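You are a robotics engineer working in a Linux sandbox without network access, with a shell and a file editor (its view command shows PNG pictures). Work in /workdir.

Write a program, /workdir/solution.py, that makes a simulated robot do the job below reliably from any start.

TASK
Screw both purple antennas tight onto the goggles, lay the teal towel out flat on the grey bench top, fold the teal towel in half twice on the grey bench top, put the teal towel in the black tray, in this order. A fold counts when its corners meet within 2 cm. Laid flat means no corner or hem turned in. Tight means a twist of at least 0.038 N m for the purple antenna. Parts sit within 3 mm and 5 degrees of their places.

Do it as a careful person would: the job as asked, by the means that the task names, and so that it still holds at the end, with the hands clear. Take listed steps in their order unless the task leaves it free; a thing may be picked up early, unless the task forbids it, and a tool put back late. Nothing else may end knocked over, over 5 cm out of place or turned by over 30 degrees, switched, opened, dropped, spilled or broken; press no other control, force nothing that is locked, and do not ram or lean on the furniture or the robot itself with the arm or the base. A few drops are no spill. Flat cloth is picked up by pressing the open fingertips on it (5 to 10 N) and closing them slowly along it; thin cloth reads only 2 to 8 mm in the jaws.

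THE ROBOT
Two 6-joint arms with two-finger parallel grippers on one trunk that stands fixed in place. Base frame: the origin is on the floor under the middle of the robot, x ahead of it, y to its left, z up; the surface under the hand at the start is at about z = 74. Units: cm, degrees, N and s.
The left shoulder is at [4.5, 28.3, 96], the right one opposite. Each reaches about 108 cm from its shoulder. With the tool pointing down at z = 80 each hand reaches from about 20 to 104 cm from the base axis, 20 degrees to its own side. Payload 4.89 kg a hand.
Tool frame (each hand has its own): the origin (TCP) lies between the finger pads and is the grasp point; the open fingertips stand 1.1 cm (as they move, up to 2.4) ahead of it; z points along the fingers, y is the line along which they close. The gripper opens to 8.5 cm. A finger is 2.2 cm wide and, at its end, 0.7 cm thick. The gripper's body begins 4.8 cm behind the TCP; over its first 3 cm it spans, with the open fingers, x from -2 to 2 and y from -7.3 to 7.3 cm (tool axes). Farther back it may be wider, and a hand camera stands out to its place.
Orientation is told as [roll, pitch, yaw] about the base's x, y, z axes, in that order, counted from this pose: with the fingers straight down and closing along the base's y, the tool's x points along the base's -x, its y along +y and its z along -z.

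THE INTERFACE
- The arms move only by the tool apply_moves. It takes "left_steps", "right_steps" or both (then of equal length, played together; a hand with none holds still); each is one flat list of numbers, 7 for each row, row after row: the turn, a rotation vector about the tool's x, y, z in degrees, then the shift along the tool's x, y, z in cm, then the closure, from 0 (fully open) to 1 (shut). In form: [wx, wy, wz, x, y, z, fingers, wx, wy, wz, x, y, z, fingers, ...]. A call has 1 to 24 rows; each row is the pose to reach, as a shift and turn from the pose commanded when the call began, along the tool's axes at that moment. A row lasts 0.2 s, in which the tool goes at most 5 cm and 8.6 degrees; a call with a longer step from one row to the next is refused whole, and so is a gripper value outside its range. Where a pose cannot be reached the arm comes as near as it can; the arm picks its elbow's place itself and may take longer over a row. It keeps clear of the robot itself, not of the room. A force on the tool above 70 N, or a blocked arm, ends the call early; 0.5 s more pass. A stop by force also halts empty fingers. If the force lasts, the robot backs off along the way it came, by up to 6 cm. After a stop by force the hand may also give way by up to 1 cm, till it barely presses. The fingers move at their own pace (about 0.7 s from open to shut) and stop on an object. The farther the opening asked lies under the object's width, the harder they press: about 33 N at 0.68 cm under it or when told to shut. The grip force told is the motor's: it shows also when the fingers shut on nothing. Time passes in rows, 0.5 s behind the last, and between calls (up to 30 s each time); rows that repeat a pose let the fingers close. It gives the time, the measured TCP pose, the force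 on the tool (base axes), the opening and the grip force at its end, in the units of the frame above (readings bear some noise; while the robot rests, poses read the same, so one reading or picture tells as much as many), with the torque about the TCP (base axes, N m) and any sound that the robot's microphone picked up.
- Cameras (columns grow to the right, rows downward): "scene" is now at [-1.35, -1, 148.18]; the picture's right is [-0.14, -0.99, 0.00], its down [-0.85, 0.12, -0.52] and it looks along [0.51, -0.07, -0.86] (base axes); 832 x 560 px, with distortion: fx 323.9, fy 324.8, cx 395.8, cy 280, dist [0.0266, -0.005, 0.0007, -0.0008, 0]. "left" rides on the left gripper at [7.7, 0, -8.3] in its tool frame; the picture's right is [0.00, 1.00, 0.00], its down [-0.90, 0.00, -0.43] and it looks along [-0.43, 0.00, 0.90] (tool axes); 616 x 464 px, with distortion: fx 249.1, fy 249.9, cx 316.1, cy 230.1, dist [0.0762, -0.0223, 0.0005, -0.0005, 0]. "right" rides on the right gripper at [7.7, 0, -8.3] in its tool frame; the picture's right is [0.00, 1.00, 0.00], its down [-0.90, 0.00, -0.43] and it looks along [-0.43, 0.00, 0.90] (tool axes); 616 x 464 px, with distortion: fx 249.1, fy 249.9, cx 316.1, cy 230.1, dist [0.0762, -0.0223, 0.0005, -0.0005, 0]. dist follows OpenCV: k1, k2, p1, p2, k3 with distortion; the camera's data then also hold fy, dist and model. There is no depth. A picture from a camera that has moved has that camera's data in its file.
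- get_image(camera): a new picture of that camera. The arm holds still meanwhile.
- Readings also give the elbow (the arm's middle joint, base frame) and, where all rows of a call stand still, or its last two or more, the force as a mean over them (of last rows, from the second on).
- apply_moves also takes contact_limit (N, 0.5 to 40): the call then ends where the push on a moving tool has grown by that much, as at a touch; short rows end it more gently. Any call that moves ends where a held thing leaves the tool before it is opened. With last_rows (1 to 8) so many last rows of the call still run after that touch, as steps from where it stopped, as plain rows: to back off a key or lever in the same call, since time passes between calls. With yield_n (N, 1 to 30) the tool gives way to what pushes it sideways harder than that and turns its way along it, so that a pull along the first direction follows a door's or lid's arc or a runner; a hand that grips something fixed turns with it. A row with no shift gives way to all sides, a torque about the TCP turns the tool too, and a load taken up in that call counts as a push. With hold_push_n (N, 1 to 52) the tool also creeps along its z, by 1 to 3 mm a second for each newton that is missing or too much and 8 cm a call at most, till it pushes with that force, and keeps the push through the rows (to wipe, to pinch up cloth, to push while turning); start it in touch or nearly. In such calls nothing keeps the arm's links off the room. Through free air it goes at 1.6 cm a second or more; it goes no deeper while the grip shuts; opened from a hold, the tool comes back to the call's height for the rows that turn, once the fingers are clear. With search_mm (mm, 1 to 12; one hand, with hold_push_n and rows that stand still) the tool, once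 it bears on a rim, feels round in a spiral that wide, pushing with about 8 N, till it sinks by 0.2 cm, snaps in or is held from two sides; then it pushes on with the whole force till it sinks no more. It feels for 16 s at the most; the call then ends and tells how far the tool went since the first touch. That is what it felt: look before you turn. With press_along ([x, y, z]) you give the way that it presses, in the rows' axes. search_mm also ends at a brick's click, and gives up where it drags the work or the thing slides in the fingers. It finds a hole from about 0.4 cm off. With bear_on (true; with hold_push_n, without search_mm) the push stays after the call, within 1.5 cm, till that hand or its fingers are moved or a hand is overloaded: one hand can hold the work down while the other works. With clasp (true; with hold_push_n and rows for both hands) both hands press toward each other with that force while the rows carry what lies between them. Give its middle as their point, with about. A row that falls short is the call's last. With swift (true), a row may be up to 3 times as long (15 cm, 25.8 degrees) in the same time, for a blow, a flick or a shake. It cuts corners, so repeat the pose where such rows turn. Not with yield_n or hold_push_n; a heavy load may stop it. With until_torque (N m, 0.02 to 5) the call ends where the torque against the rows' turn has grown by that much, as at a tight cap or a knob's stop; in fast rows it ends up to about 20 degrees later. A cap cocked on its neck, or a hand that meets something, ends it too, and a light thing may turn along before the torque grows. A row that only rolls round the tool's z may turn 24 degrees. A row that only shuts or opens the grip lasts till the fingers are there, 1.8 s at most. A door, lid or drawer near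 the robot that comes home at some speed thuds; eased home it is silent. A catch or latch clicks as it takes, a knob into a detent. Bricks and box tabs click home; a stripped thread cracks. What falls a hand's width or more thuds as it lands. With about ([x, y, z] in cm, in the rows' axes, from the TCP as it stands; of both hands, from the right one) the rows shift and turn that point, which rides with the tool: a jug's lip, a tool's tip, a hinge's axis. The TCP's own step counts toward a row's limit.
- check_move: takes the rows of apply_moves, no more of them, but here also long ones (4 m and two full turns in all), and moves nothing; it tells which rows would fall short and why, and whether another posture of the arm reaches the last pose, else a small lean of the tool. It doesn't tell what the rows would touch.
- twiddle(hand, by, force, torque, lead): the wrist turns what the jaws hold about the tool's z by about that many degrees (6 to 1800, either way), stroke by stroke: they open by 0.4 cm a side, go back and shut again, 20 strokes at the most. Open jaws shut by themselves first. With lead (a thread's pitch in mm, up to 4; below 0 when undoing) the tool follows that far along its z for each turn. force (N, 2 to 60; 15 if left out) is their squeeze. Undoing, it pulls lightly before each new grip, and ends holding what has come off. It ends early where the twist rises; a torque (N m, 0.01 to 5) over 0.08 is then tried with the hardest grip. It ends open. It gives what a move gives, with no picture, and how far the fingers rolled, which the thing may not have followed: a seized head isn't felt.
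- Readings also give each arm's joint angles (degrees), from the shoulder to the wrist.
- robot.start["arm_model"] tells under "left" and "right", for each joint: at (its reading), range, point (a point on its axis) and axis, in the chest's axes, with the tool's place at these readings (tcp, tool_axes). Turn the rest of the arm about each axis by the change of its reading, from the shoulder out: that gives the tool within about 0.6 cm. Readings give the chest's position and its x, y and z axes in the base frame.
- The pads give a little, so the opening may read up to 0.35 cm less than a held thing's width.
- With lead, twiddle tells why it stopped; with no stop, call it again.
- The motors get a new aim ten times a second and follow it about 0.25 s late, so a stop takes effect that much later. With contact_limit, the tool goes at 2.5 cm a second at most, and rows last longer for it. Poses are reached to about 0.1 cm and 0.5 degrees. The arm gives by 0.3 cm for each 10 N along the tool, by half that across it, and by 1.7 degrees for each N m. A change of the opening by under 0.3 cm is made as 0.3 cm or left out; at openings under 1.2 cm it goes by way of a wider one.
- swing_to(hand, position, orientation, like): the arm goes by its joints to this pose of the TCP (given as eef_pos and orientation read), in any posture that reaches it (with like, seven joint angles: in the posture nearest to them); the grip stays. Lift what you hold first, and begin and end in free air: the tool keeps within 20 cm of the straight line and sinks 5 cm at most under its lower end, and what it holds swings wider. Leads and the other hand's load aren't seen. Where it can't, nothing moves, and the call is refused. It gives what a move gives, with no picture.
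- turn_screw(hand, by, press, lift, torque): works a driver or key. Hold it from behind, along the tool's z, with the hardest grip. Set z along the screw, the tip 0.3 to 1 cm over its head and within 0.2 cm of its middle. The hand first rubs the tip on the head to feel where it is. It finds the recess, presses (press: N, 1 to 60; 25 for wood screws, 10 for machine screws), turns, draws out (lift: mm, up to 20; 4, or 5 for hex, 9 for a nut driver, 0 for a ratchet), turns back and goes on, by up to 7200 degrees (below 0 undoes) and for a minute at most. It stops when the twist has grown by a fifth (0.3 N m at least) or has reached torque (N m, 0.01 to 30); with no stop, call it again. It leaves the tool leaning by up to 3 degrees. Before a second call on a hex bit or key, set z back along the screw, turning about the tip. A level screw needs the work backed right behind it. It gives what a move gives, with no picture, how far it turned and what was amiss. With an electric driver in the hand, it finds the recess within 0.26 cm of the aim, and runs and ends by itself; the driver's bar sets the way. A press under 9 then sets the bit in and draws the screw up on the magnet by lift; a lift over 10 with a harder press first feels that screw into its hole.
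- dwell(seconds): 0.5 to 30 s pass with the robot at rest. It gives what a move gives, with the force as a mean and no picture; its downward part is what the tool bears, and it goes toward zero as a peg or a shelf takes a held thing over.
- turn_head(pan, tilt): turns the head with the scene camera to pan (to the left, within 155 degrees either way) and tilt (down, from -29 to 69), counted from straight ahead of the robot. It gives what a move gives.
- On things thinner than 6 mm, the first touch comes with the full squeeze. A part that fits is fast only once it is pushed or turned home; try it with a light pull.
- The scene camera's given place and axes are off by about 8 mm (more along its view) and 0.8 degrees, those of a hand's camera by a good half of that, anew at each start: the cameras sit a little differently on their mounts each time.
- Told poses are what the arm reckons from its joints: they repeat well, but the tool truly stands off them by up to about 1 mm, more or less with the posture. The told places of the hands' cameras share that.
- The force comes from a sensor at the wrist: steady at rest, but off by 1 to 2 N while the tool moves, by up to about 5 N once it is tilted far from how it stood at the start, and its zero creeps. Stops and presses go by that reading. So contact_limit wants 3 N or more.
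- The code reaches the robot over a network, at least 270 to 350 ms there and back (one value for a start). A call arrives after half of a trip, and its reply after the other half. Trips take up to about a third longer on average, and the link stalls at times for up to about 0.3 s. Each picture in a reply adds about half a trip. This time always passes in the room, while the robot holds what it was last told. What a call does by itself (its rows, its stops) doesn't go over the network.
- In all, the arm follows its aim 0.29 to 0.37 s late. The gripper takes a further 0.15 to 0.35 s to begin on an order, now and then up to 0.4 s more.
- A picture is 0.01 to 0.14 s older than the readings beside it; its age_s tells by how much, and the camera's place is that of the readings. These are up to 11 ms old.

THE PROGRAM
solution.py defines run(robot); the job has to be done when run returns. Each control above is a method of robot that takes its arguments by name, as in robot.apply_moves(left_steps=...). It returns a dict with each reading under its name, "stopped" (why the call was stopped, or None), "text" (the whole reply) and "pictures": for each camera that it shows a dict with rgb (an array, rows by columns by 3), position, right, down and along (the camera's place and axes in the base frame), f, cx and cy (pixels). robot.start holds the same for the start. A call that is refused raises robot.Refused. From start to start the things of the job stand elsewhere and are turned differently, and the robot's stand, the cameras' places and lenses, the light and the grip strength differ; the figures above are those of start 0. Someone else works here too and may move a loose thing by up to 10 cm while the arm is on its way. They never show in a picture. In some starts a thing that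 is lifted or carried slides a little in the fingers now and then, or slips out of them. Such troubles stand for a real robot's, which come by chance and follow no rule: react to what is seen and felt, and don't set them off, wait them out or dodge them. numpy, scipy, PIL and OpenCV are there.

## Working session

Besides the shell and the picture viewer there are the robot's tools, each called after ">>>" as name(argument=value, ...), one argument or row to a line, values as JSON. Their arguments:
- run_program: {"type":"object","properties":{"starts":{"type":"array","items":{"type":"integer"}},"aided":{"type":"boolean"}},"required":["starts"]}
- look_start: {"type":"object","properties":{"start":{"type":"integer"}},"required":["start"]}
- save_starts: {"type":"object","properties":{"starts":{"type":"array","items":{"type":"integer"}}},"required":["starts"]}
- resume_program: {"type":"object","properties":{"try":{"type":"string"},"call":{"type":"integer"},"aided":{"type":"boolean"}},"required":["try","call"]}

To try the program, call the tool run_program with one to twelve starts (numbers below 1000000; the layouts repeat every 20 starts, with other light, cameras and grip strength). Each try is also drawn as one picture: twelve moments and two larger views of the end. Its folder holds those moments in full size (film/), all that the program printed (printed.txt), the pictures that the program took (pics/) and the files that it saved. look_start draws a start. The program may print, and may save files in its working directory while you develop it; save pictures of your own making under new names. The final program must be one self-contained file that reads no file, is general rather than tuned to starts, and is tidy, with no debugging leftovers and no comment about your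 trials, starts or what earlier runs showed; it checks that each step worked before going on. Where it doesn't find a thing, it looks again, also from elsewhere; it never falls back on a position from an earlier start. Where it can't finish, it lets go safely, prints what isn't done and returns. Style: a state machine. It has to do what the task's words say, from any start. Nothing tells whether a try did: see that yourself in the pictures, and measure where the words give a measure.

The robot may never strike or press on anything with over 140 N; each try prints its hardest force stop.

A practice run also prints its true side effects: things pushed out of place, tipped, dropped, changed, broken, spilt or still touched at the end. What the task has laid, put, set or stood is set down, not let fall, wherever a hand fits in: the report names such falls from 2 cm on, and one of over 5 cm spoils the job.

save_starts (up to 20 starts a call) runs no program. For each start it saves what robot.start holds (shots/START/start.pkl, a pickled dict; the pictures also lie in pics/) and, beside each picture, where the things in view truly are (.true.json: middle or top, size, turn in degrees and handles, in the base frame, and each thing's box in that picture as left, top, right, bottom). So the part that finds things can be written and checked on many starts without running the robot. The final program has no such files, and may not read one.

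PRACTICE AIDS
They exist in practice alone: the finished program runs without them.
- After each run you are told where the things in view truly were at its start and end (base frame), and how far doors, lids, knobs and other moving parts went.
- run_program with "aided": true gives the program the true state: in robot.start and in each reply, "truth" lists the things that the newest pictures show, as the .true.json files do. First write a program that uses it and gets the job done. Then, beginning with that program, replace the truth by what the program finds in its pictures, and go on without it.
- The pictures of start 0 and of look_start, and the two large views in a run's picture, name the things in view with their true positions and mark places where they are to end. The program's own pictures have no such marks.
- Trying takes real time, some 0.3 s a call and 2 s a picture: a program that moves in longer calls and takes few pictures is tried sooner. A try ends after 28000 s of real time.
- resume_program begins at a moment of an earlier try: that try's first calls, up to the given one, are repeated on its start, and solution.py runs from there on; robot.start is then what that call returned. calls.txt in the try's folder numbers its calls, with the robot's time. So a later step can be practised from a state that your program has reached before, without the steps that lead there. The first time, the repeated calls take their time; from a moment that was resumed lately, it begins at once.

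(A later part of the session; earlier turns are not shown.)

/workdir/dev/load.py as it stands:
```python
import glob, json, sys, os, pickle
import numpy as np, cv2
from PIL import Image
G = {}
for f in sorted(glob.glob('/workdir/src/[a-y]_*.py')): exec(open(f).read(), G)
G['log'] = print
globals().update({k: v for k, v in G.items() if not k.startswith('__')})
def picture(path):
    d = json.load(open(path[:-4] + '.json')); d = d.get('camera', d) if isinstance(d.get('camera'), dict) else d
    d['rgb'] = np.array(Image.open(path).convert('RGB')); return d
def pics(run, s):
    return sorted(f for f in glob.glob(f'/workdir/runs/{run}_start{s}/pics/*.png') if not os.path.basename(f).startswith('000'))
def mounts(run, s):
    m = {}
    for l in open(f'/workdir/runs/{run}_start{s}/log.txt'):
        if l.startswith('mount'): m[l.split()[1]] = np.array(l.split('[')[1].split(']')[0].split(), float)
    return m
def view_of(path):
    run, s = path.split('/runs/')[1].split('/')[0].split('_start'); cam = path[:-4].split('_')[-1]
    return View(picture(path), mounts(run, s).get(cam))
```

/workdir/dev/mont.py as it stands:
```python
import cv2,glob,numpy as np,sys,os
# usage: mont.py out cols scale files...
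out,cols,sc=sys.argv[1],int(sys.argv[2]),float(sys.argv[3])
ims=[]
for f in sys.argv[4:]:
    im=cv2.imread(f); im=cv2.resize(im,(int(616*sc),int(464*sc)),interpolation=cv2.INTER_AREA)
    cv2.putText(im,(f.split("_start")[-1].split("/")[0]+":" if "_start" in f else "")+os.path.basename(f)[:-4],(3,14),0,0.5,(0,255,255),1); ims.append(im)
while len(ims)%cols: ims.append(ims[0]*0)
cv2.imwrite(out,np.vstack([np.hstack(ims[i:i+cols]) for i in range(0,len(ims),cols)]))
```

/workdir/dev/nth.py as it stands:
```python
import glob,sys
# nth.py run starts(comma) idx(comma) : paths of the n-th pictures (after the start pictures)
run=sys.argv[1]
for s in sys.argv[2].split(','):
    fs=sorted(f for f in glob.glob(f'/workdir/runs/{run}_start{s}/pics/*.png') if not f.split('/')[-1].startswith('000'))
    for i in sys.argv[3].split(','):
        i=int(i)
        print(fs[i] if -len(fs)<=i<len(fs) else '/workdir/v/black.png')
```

```bash
cd /workdir && cat > dev/looks.py <<'EOF'
exec(open('/workdir/dev/load.py').read())
# looks.py run start : list pictures with camera height
for f in pics(sys.argv[1],sys.argv[2]):
    p=picture(f); print(os.path.basename(f)[:-4], int(p['position'][2]), end=' | ')
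EOF
python3 dev/looks.py 010 19; echo; python3 dev/looks.py 010 7; python3 dev/mont.py v/a.png 6 0.52 $(python3 dev/nth.py 010 19 6,7,8,9,10,11,12,13,14,15,16,17,18,19,20,21,22,23) $(python3 dev/nth.py 010 7 -12,-11,-10,-9,-8,-7,-6,-5,-4,-3,-2,-1)
```

```text
003_left 115 | 005_right 116 | 008_left 120 | 011_left 95 | 022_right 106 | 025_right 95 | 039_left 119 | 043_right 94 | 044_left 95 | 059_left 120 | 061_right 94 | 062_left 95 | 076_left 119 | 078_left 94 | 079_right 94 | 089_left 91 | 090_right 91 | 091_scene 148 | 096_left 120 | 099_left 95 | 109_right 106 | 115_left 94 | 126_right 106 | 132_left 95 | 142_right 106 | 148_right 94 | 155_scene 148 | 
003_left 114 | 005_right 116 | 008_left 120 | 011_left 95 | 021_right 106 | 024_right 95 | 039_left 120 | 042_right 94 | 043_left 95 | 059_left 120 | 061_left 95 | 073_right 106 | 075_right 95 | 087_left 120 | 090_right 94 | 091_left 95 | 105_left 120 | 108_left 95 | 109_right 95 | 121_left 120 | 124_left 95 | 125_right 95 | 133_left 91 | 134_right 90 | 140_left 120 | 142_left 95 | 143_right 94 | 151_left 91 | 152_right 90 | 153_scene 148 | 
```

View /workdir/v/a.png

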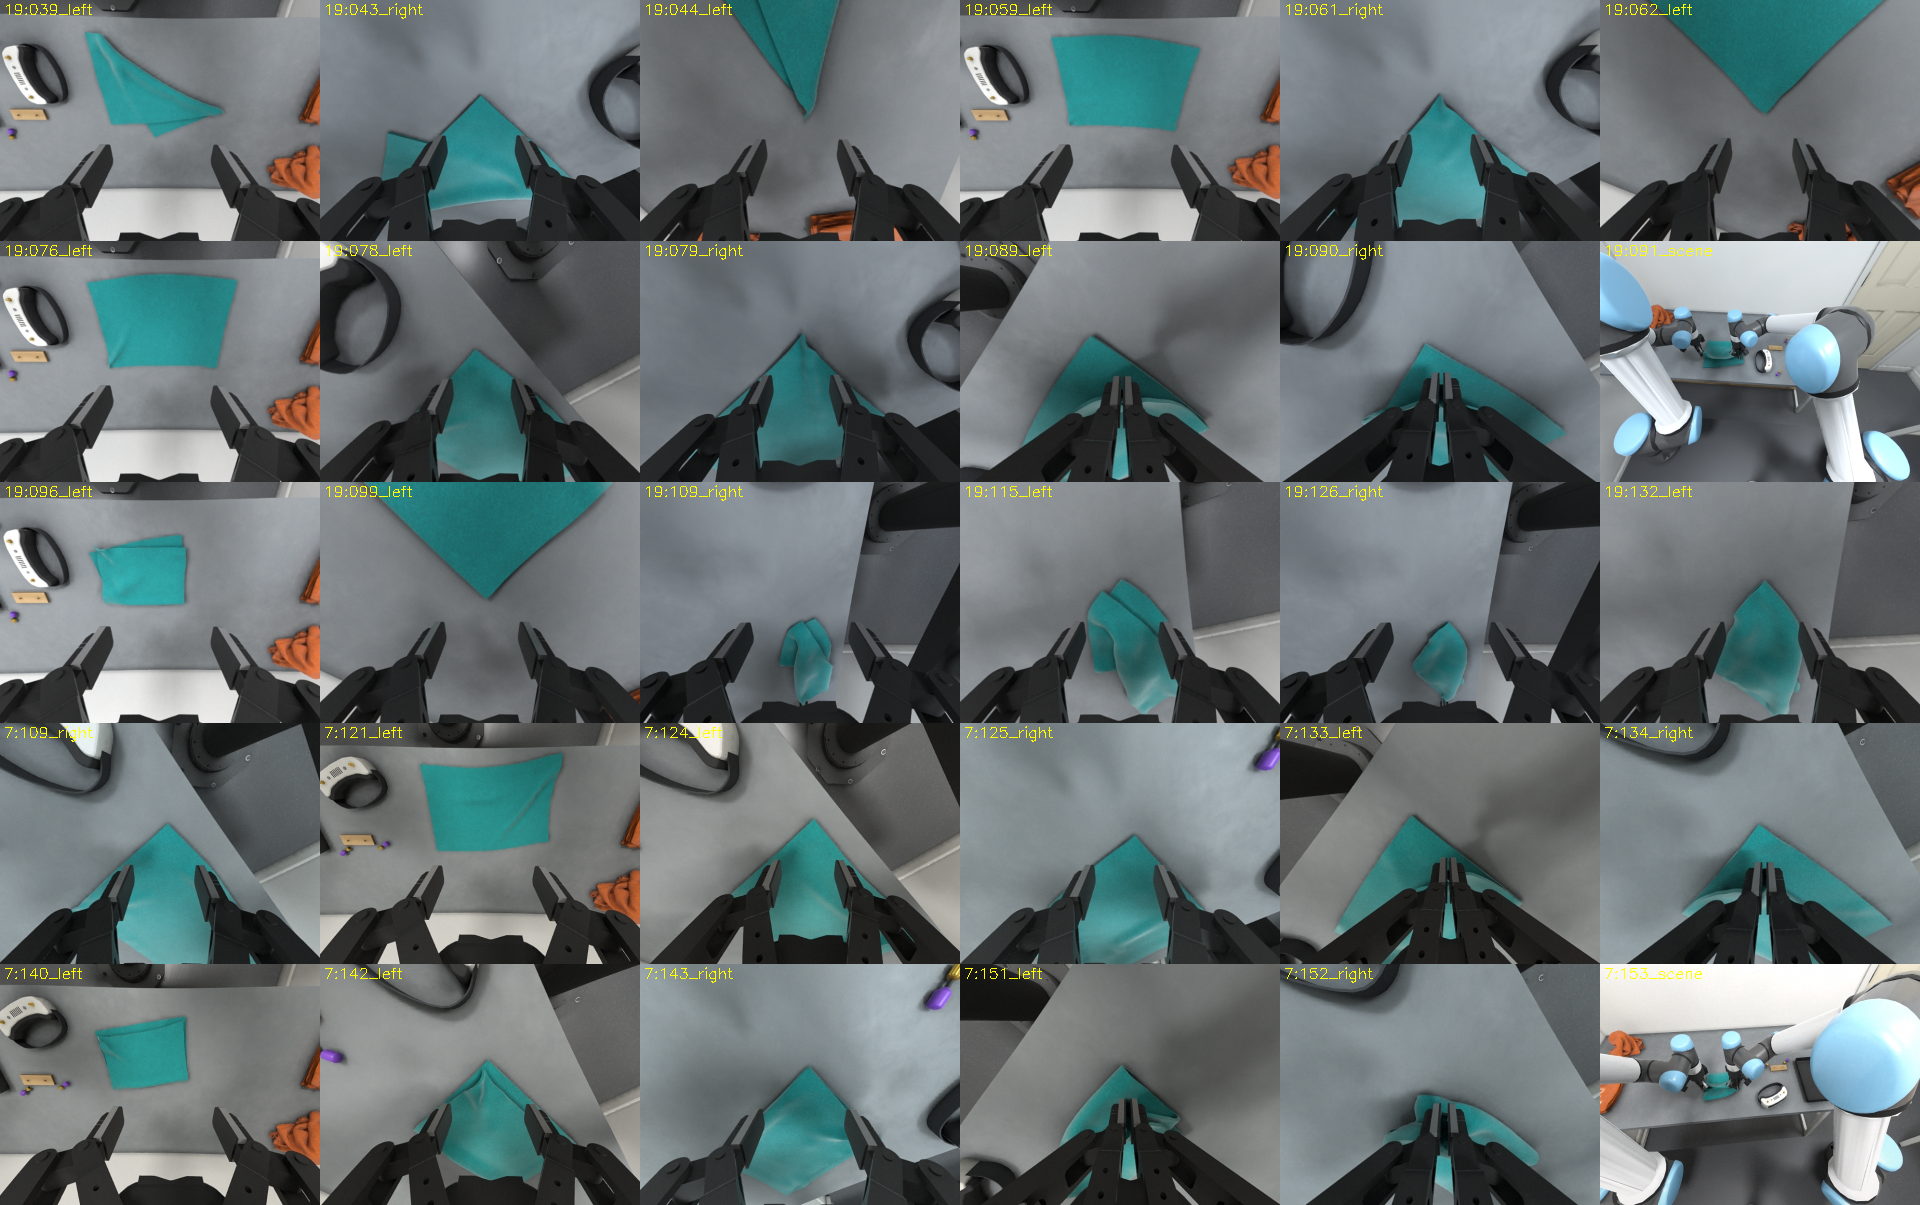

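```bash
cd /workdir && ls . src dev runs | head -150 && cat src/a_head.py src/b_view.py
```

```text
.:
__pycache__
dev
pics
runs
shots
solution.py
src
start0
v

dev:
base0.py
build.sh
col.py
e1.py
e2.py
e3.py
e4.py
e5.py
e6.py
e7.py
e8.py
e9.py
fix.py
lg.sh
load.py
looks.py
mont.py
nth.py
t1.py
t2.py
t_mount.py
t_mount2.py
util.py

runs:
002_start0
003_start0
004_start0
005_start0
006_start0
006_start1
006_start2
006_start3
007_start0
007_start1
007_start2
007_start3
007_start4
007_start5
007_start6
007_start7
008_start0
008_start1
008_start10
008_start11
008_start2
008_start3
008_start4
008_start5
008_start6
008_start7
008_start8
008_start9
009_start0
009_start1
009_start12
009_start14
009_start17
009_start19
009_start2
009_start4
009_start6
009_start7
009_start8
009_start9
010_start0
010_start1
010_start12
010_start14
010_start17
010_start19
010_start2
010_start4
010_start6
010_start7
010_start8
010_start9

src:
a_head.py
b_view.py
c_arms.py
d_cloth.py
g_towel.py
"""Screw two antennas onto video goggles, then spread, fold and stow a towel.

Lengths are in cm, angles in degrees, forces in N; places are in the base frame.
"""
import itertools

import cv2
import numpy as np
from scipy import ndimage, optimize, spatial
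from scipy.spatial.transform import Rotation

LEFT, RIGHT = "left", "right"
HANDS = (LEFT, RIGHT)
SIDE = {LEFT: 1.0, RIGHT: -1.0}
UP = np.array([0.0, 0.0, 1.0])
FINGERS_DOWN = np.diag([-1.0, 1.0, -1.0])

# The gripper.
JAW_MAX = 8.5
PAD_HALF_WIDTH = 1.1
TIP_OPEN, TIP_SHUT = 1.1, 2.4
CAMERA_OUT = 7.7

# The arm: from the TCP to the wrist, the wrist's two offsets, and the two long links nearly stretched.
HAND_LENGTH, WRIST_BACK, WRIST_OFFSET, ARM_SPAN = 24.2, 10.0, 13.4, 80.0

# The things of the job.
TOWEL_LONG, TOWEL_SHORT, CLOTH = 43.8, 29.4, 0.3


class Setback(Exception):
    """A step did not work; the state machine decides how to go on."""


# ---------------------------------------------------------------- geometry

def wrap(angle, period=360.0):
    return (angle + period / 2) % period - period / 2


def norm(v):
    return float(np.linalg.norm(v))


def unit(v):
    return np.asarray(v, float) / max(norm(v), 1e-9)


def azimuth(v):
    return float(np.degrees(np.arctan2(v[1], v[0])))


def heading(angle):
    return np.array([np.cos(np.radians(angle)), np.sin(np.radians(angle))])


def at(xy, z):
    return np.array([xy[0], xy[1], z], float)


def turn(axis, angle):
    return Rotation.from_rotvec(unit(axis) * angle, degrees=True).as_matrix()


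def attitude(yaw=0.0, tilt=0.0, toward=0.0):
    """Tool axes: turned by yaw, the fingers tilted from straight down toward an azimuth."""
    return turn(at(heading(toward - 90.0), 0.0), tilt) @ turn(UP, yaw) @ FINGERS_DOWN


def split_attitude(axes):
    """The yaw and the tilt (a level rotation vector) that make up these tool axes."""
    axis = np.cross(UP, -axes[:, 2])
    tilt = unit(axis) * np.degrees(np.arctan2(norm(axis), -axes[2, 2]))
    level = Rotation.from_rotvec(-tilt, degrees=True).as_matrix() @ axes @ FINGERS_DOWN
    return azimuth(level[:, 0]), tilt


def tip_length(opening):
    """How far the fingertips stand ahead of the TCP."""
    return TIP_SHUT - (TIP_SHUT - TIP_OPEN) * (opening / JAW_MAX) ** 2.2


# ---------------------------------------------------------------- pictures

# Each paint as a direction in the plane of (log R/G, log B/G), with the spread
# of that direction and the least strength that counts.
PAINTS = {
    "teal": (181.0, 13.0, 0.30),
    "purple": (61.0, 20.0, 0.40),
    "gold": (-77.0, 10.0, 0.38),
    "wood": (-57.0, 11.0, 0.24),
    "orange": (-40.0, 14.0, 0.50),
}


class View:
    """A picture with its camera; mount corrects the camera's told pose."""

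    def __init__(self, picture, mount=None):
        self.rgb = picture["rgb"]
        self.lens = np.array([[picture["f"], 0, picture["cx"]],
                              [0, picture.get("fy", picture["f"]), picture["cy"]], [0, 0, 1.0]])
        self.dist = np.array(picture.get("dist", np.zeros(5)), float)
        told = np.column_stack([picture["right"], picture["down"], picture["along"]])
        self.axes = Rotation.from_matrix(told).as_matrix()
        self.position = np.array(picture["position"], float)
        if mount is not None:
            self.position = self.position + self.axes @ mount[:3]
            self.axes = self.axes @ Rotation.from_rotvec(mount[3:], degrees=True).as_matrix()
        smooth = cv2.GaussianBlur(self.rgb.astype(np.float32), (0, 0), 0.8) + 6.0
        self.light = smooth.mean(axis=2)
        self.chroma = np.log(smooth[..., [0, 2]] / smooth[..., 1:2])
        grey = (np.linalg.norm(self.chroma, axis=2) < 0.25) & (self.light > 55) & (self.light < 235)
        self.grey = 120.0
        if grey.sum() > 2000:
            self.chroma -= np.median(self.chroma[grey], axis=0)
            self.grey = float(np.median(self.light[grey]))

    def pixels(self, in_camera):
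        """Pixels of points given in the camera's own axes."""
        depth = np.maximum(in_camera[..., 2], 1e-3)
        x, y = in_camera[..., 0] / depth, in_camera[..., 1] / depth
        k1, k2, p1, p2, k3 = self.dist
        r2 = np.minimum(x * x + y * y, 3.5)
        gain = 1 + r2 * (k1 + r2 * (k2 + r2 * k3))
        u = x * gain + 2 * p1 * x * y + p2 * (r2 + 2 * x * x)
        v = y * gain + 2 * p2 * x * y + p1 * (r2 + 2 * y * y)
        return np.stack([u, v], axis=-1) * np.diag(self.lens)[:2] + self.lens[:2, 2]

    def project(self, points):
        return self.pixels((np.asarray(points, float) - self.position) @ self.axes)

    def rays(self, pixels):
        flat = cv2.undistortPoints(np.array(pixels, float).reshape(-1, 1, 2), self.lens, self.dist)
        return np.column_stack([flat.reshape(-1, 2), np.ones(len(flat))]) @ self.axes.T

    def on_plane(self, pixels, z):
        """The places (x, y) at height z that these pixels show."""
        rays = self.rays(pixels)
        reach = (z - self.position[2]) / np.minimum(rays[:, 2:], -1e-3)
        return (self.position + rays * reach)[:, :2]

    def paint(self, name):
        direction, spread, least = PAINTS[name]
        a, b = self.chroma[..., 0], self.chroma[..., 1]
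        off = np.abs(wrap(np.degrees(np.arctan2(b, a)) - direction))
        return (off < spread) & (np.hypot(a, b) > least) & (self.light > 0.2 * self.grey)

    def blobs(self, name, least):
        """The pixels (column, row) of each patch of a paint, the largest first."""
        mask = cv2.morphologyEx(self.paint(name).astype(np.uint8), cv2.MORPH_CLOSE, np.ones((3, 3), np.uint8))
        labels, count = ndimage.label(ndimage.binary_fill_holes(mask))
        sizes = np.bincount(labels.ravel())
        order = sorted((k for k in range(1, count + 1) if sizes[k] >= least), key=lambda k: -sizes[k])
        return [np.argwhere(labels == k)[:, ::-1].astype(float) for k in order]


def sample(image, pixels):
    """Values of an image between its pixels."""
    return ndimage.map_coordinates(image, [pixels[..., 1], pixels[..., 0]], order=1, mode="nearest")


def pad_outline(opening):
    """Points on the rims of the two open pads, with the way out of the pad, in the tool frame."""
    points, outward = [], []
    for y in (-opening / 2, opening / 2):
        for x in np.linspace(-0.75, 0.75, 10):
            points.append((x, y, TIP_OPEN))
            outward.append((0, 0, 1))
        for z in np.linspace(TIP_OPEN - 3.3, TIP_OPEN - 0.5, 10):
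            points += [(-PAD_HALF_WIDTH, y, z), (PAD_HALF_WIDTH, y, z)]
            outward += [(-1, 0, 0), (1, 0, 0)]
    return np.array(points, float), np.array(outward, float)


def fit_mount(view, tcp, axes, opening):
    """The hand camera's mounting error (shift, turn) from where it sees the pads; also the fit's contrast."""
    points, outward = pad_outline(opening)
    rim = (points @ axes.T + tcp - view.position) @ view.axes
    beyond = rim + 0.01 * outward @ axes.T @ view.axes
    along = view.pixels(rim + 0.01 * np.cross(outward, (0, 1, 0)) @ axes.T @ view.axes) - view.pixels(rim)
    normal = np.stack([-along[:, 1], along[:, 0]], axis=1) / np.linalg.norm(along, axis=1, keepdims=True)
    normal *= np.sign(np.sum(normal * (view.pixels(beyond) - view.pixels(rim)), axis=1))[:, None]

    def contrast(pixels, image, step):
        inside, outside = sample(image, pixels - step * normal), sample(image, pixels + step * normal)
        return (outside - inside) / (outside + inside)

    steps = np.arange(-1.5, 1.51, 0.1)
    shifts = np.stack(np.meshgrid(steps[3:-3], steps[3:-3], steps, indexing="ij"), axis=-1).reshape(-1, 3)
    scores = np.minimum(contrast(view.pixels(rim - shifts[:, None]), view.light, 2.5), 0.3).mean(axis=1)
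    mount = np.concatenate([shifts[np.argmax(scores)], np.zeros(3)])

    def seen(m):
        return view.pixels((rim - m[:3]) @ Rotation.from_rotvec(m[3:], degrees=True).as_matrix())

    offsets = np.arange(-4.0, 4.01, 0.1)
    for _ in range(2):
        probes = seen(mount) + offsets[:, None, None] * normal
        slope = sample(view.light, probes + normal) - sample(view.light, probes - normal)
        edges = probes[np.argmax(slope, axis=0), np.arange(len(rim))]
        mount = optimize.least_squares(
            lambda m: np.concatenate([np.sum((seen(m) - edges) * normal, axis=1) / 0.3, m[3:] / (0.15, 0.15, 0.5)]),
            mount, loss="soft_l1").x
    misfit = np.abs(np.sum((seen(mount) - edges) * normal, axis=1))
    return mount, float(np.mean(misfit < 0.8))
```

```bash
cd /workdir && cat src/c_arms.py src/d_cloth.py
```

```text
# ---------------------------------------------------------------- the arms

class Pose:
    """A place and attitude of a TCP, with the jaws' opening."""

    def __init__(self, position, axes, opening):
        self.position, self.axes, self.opening = np.array(position, float), axes, float(opening)

    def but(self, position=None, axes=None, opening=None, shift=(0, 0, 0)):
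        return Pose((self.position if position is None else np.array(position, float)) + shift,
                    self.axes if axes is None else axes, self.opening if opening is None else opening)


class Arms:
    """Moves the two hands between poses of the base frame and takes their pictures."""

    def __init__(self, robot):
        self.robot = robot
        self.reading = robot.dwell(seconds=0.5)
        self.aim = {hand: self.measured(hand) for hand in HANDS}
        self.mount = {}
        self.root = {hand: np.array(robot.start["arm_model"][hand]["point"][0]) + self.reading["chest position"]
                     for hand in HANDS}

    def measured(self, hand, opening=None):
        axes = Rotation.from_euler("xyz", self.reading[hand + "_orientation"], degrees=True).as_matrix()
        return Pose(self.reading[hand + "_eef_pos"], axes @ FINGERS_DOWN,
                    min(self.width(hand), JAW_MAX) if opening is None else opening)

    def width(self, hand):
        return self.reading[hand + "_gripper_width"]

    def force(self, hand):
        return np.array(self.reading[hand + "_ft_force"], float)

    def yaw(self, hand):
        return split_attitude(self.aim[hand].axes)[0]

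    def facing(self, hand, position):
        """The yaw at which the wrist stands in the middle of its range."""
        out = position[:2] - self.root[hand][:2]
        return azimuth(out) + SIDE[hand] * np.degrees(np.arcsin(min(1.0, WRIST_OFFSET / norm(out))))

    def wrist_turn(self, hand, position, yaw):
        return wrap(yaw - self.facing(hand, position))

    def easier_yaw(self, hand, place, yaw, later_place=None, later_turn=0.0):
        """The yaw or its opposite, whichever leaves the wrist more room here and after a later turn."""
        swing = 0.0 if later_place is None else wrap(self.facing(hand, later_place) - self.facing(hand, place))

        def strain(choice):
            now = self.wrist_turn(hand, place, choice)
            return max(abs(now), abs(now + later_turn - swing))

        return min((yaw, yaw + 180.0), key=strain)

    def reaches(self, hand, position, axes=FINGERS_DOWN):
        wrist = position - HAND_LENGTH * axes[:, 2]
        across = at(heading(self.facing(hand, wrist) + 90.0), 0.0)
        wrist = wrist + WRIST_BACK * unit(np.cross(across, axes[:, 2])) + SIDE[hand] * WRIST_OFFSET * across
        return norm(wrist - self.root[hand]) < ARM_SPAN

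    def upright(self, hand, position, yaw, opening):
        """A pose with the fingers down, or leaning outward as little as the arm's reach demands."""
        position = np.array(position, float)
        for tilt in range(0, 65, 5):
            axes = attitude(yaw, tilt, self.facing(hand, position))
            if self.reaches(hand, position, axes):
                return Pose(position, axes, opening)
        raise Setback("a place is out of reach")

    def paths(self, goals, step, least=1):
        """Rows that lead the hands through their poses in step, the wrists staying within their range."""
        goals = {hand: goal if isinstance(goal, list) else [goal] for hand, goal in goals.items()}
        rows, last = {hand: [] for hand in goals}, dict(self.aim)
        for k in range(max(map(len, goals.values()))):
            legs, count = {}, least
            for hand, poses in goals.items():
                goal = poses[min(k, len(poses) - 1)]
                start, end = self.coordinates(hand, last[hand]), self.coordinates(hand, goal)
                legs[hand], last[hand] = (start, end - start), goal
                shift, rotation = norm((end - start)[:3]), norm((end - start)[3:6])
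                only_rolls = len(goals) == 1 and norm((end - start)[:5]) < 1e-6
                count = max(count, int(np.ceil(max(shift / step, rotation / (22.0 if only_rolls else 7.6)))))
            for hand, (start, change) in legs.items():
                for q in start + change * np.arange(1, count + 1)[:, None] / count:
                    lean = Rotation.from_rotvec([q[3], q[4], 0], degrees=True).as_matrix()
                    rows[hand].append(Pose(q[:3], lean @ attitude(q[5]), q[6] if least > 1 else last[hand].opening))
        return rows

    def coordinates(self, hand, pose):
        yaw, tilt = split_attitude(pose.axes)
        yaw = self.facing(hand, pose.position) + self.wrist_turn(hand, pose.position, yaw)
        return np.concatenate([pose.position, tilt[:2], [yaw, pose.opening]])

    def numbers(self, hand, rows):
        base, flat = self.aim[hand], []
        for row in rows:
            flat += [*Rotation.from_matrix(base.axes.T @ row.axes).as_rotvec(degrees=True),
                     *(base.axes.T @ (row.position - base.position)), np.clip(1 - row.opening / JAW_MAX, 0, 1)]
        return [float(value) for value in flat]

    def note(self, reply, hands=()):
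        """Take in a reply; the named hands are aimed anew at where they stand."""
        self.reading = reply
        for hand in hands:
            self.aim[hand] = self.measured(hand, self.aim[hand].opening)
        return reply

    def rest(self, seconds=0.5, hands=()):
        self.note(self.robot.dwell(seconds=seconds), hands)

    def miss(self, hand, pose):
        """How far the hand stands from a pose: cm, degrees."""
        now = self.measured(hand)
        return np.array([norm(now.position - pose.position),
                         np.degrees(Rotation.from_matrix(now.axes.T @ pose.axes).magnitude())])

    def play(self, rows, **options):
        """Play the hands' rows together; returns why they ended early, or None."""
        length = len(next(iter(rows.values())))
        size = int(np.ceil(length / np.ceil(length / 24)))
        for first in range(0, length, size):
            part = {hand: poses[first:first + size] for hand, poses in rows.items()}
            steps = {hand + "_steps": self.numbers(hand, poses) for hand, poses in part.items()}
            self.reading = reply = self.robot.apply_moves(**steps, **options)
            self.aim.update({hand: poses[-1] for hand, poses in part.items()})
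            stopped = reply["stopped"]
            if stopped or "hold_push_n" in options:
                self.note(reply, part)
            elif any(np.any(self.miss(hand, self.aim[hand]) > (1.2, 4.0)) for hand in part):
                self.note(reply, part)
                stopped = "the arm fell short"
            if stopped:
                log("STOP", stopped[:140], reply["text"][:0 if reply["stopped"] else 700])  # dev
                return stopped
        return None

    def move(self, goals, step=4.5):
        """Move through free air; goals maps each hand to a pose or a list of poses."""
        stopped = self.play(self.paths(goals, step))
        if stopped:
            raise Setback("a move was stopped: " + stopped)

    def settle(self, goals):
        """Stand at these poses exactly, whatever the last touch left in the arms' aim."""
        for _ in range(3):
            off = [hand for hand, pose in goals.items() if np.any(self.miss(hand, pose) > (0.12, 0.6))]
            if not off:
                return
            self.rest(hands=off)
            self.move({hand: goals[hand] for hand in off})

    def jaws(self, openings, rows=1, **options):
        goals = {hand: self.aim[hand].but(opening=width) for hand, width in openings.items()}
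        return self.play(self.paths(goals, 1.0, least=rows), **options)

    def view(self, camera):
        return View(self.robot.get_image(camera=camera)["pictures"][camera], self.mount.get(camera))


# ---------------------------------------------------------------- seeing the towel

class Corner:
    """A tip of the towel's outline, with the way into the cloth."""

    def __init__(self, tip, inward, angle=90.0):
        self.tip, self.inward, self.angle = np.array(tip, float), unit(inward), angle


class Towel:
    """What one picture shows of the towel as it lies at a height."""

    SPACING = 0.1

    def __init__(self, view, z):
        self.view, self.z = view, z
        paint = cv2.morphologyEx(view.paint("teal").astype(np.uint8), cv2.MORPH_CLOSE, np.ones((3, 3), np.uint8))
        paint = cv2.GaussianBlur(cv2.morphologyEx(paint, cv2.MORPH_OPEN, np.ones((3, 3), np.uint8)) * 255, (0, 0), 0.9)
        fine = cv2.resize(paint, None, fx=3, fy=3, interpolation=cv2.INTER_LINEAR) > 175
        contours = cv2.findContours(fine.astype(np.uint8), cv2.RETR_EXTERNAL, cv2.CHAIN_APPROX_NONE)[0]
        contours = [c for c in contours if cv2.contourArea(c) > 2000]
        if not contours:
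            raise Setback("the towel is not in view")
        pixels = (max(contours, key=cv2.contourArea)[:, 0] - 1.0) / 3
        self.whole = bool(np.all(pixels > 2) and np.all(pixels < np.array(paint.shape[::-1]) - 3))
        ring = view.on_plane(pixels, z)
        self.area = cv2.contourArea(ring.astype(np.float32), oriented=True)
        if self.area < 0:
            ring, self.area = ring[::-1], -self.area
        ring = ndimage.gaussian_filter1d(ring, 2.0, axis=0, mode="wrap")
        arc = np.concatenate([[0], np.cumsum(np.minimum(np.linalg.norm(np.diff(ring, axis=0), axis=1), 2.0))])
        even = np.arange(0, arc[-1], self.SPACING)
        self.ring = np.column_stack([np.interp(even, arc, ring[:, 0]), np.interp(even, arc, ring[:, 1])])
        self.middle = (self.ring.min(axis=0) + self.ring.max(axis=0)) / 2

    def distance(self, points):
        """How far points lie from the outline."""
        return spatial.cKDTree(self.ring).query(points)[0]

    def corners(self, chord=4.0):
        """The outline's outward corners."""
        count = int(chord / self.SPACING)
        ahead, behind = np.roll(self.ring, -count, axis=0) - self.ring, np.roll(self.ring, count, axis=0) - self.ring
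        first = np.degrees(np.arctan2(ahead[:, 1], ahead[:, 0]))
        angle = (np.degrees(np.arctan2(behind[:, 1], behind[:, 0])) - first) % 360
        sharpest = angle == ndimage.minimum_filter1d(angle, 2 * count + 1, mode="wrap")
        return [Corner(self.ring[k], heading(first[k] + angle[k] / 2), angle[k])
                for k in np.flatnonzero(sharpest & (angle < 135))]

    def corner_near(self, expected, within=3.0):
        """The tip that points the same way as an expected corner and lies near it."""
        offsets = self.ring - expected.tip
        near = offsets[np.linalg.norm(offsets, axis=1) < within + 3.0]
        if len(near) > 20:
            across = heading(azimuth(expected.inward) + 90)
            depth = near @ expected.inward
            cap = near[depth < depth.min() + 1.2] @ across
            tip = expected.tip + depth.min() * expected.inward + (cap.min() + cap.max()) / 2 * across
            if norm(tip - expected.tip) < within and np.ptp(cap) < 7.0:
                return Corner(tip, expected.inward)
        raise Setback("a corner of the towel is not where it was")

    def frame(self):
        """The corners, anticlockwise, of the four straight sides that fit the outline best."""
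        box = cv2.boxPoints(cv2.minAreaRect(self.ring.astype(np.float32))).astype(float)
        if cv2.contourArea(box.astype(np.float32), oriented=True) < 0:
            box = box[::-1]
        lines = []
        for start, end in zip(box, np.roll(box, -1, axis=0)):
            along, inward = unit(end - start), heading(azimuth(end - start) + 90)
            run, depth = (self.ring - start) @ along / norm(end - start), (self.ring - start) @ inward
            side = (run > 0.15) & (run < 0.85) & (depth < 4.0)
            slope, gap = np.polyfit(run[side], depth[side], 1) if side.sum() > 20 else (0.0, 0.0)
            lines.append((start + gap * inward, end - start + slope * inward))
        return np.array([p + u * np.linalg.solve(np.column_stack([u, -v]), q - p)[0]
                         for (p, u), (q, v) in zip(lines[-1:] + lines[:-1], lines)])

    def misfit(self, frame):
        """How far the outline strays from a frame at the worst, corners included."""
        border = frame.astype(np.float32)
        stray = max(abs(cv2.pointPolygonTest(border, tuple(map(float, p)), True)) for p in self.ring[::5])
        return max(stray, self.distance(frame).max() - 0.3)

    def shade(self, places):
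        """How much darker the cloth is at these places than around them."""
        brightness = np.log(self.view.light)
        points = np.concatenate([places, np.full(places.shape[:-1] + (1,), self.z)], axis=-1)
        return sample(ndimage.gaussian_filter(brightness, 4.0) - brightness, self.view.project(points))

    def hem_shows(self, start, end):
        """The share of a line along which a hem shows, as the outline or as a shadow on cloth below."""
        line = start + np.linspace(0.1, 0.9, 40)[:, None] * (end - start)
        strip = line[:, None] + np.linspace(-2.8, 2.8, 29)[:, None] * heading(azimuth(end - start) + 90)
        inside = self.distance(strip) > 0.8
        return float(np.mean(((self.shade(strip) * inside).max(axis=1) > 0.03) | (self.distance(line) < 1.6)))

    def creased(self, frame, margin=2.2):
        """The area within a frame, away from its sides, that the shadows of hems and creases cover."""
        first, second = frame[1] - frame[0], frame[3] - frame[0]
        a, b = np.meshgrid(*(np.arange(margin, norm(side) - margin, 0.25) / norm(side) for side in (first, second)))
        places = frame[0] + a[..., None] * first + b[..., None] * second
        places += (a * b)[..., None] * (frame[2] - frame[1] - second)
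        return float(np.sum(self.shade(places) > 0.04)) * 0.25 ** 2

    def long_hems(self):
        """Pairs of corners that a long hem joins, the cloth to the left of the way from first to second."""
        corners, hems = self.corners(), []
        for first, second in itertools.permutations(corners, 2):
            way = azimuth(second.tip - first.tip)
            leans = wrap(azimuth(first.inward) - way), wrap(way + 180 - azimuth(second.inward))
            fits = abs(norm(second.tip - first.tip) - TOWEL_LONG) < 3.5 and all(-5 < lean < 75 for lean in leans)
            if fits and any(c.angle > 75 and abs(lean - c.angle / 2) < 14 for c, lean in zip((first, second), leans)):
                hems.append((self.hem_shows(first.tip, second.tip), first, second))
        return sorted(hems, key=lambda hem: -hem[0])


def sides_of(frame):
    return np.linalg.norm(np.roll(frame, -1, axis=0) - frame, axis=1)


def corner_of(frame, k):
    return Corner(frame[k % 4], unit(frame[(k + 1) % 4] - frame[k % 4]) + unit(frame[(k - 1) % 4] - frame[k % 4]))
```

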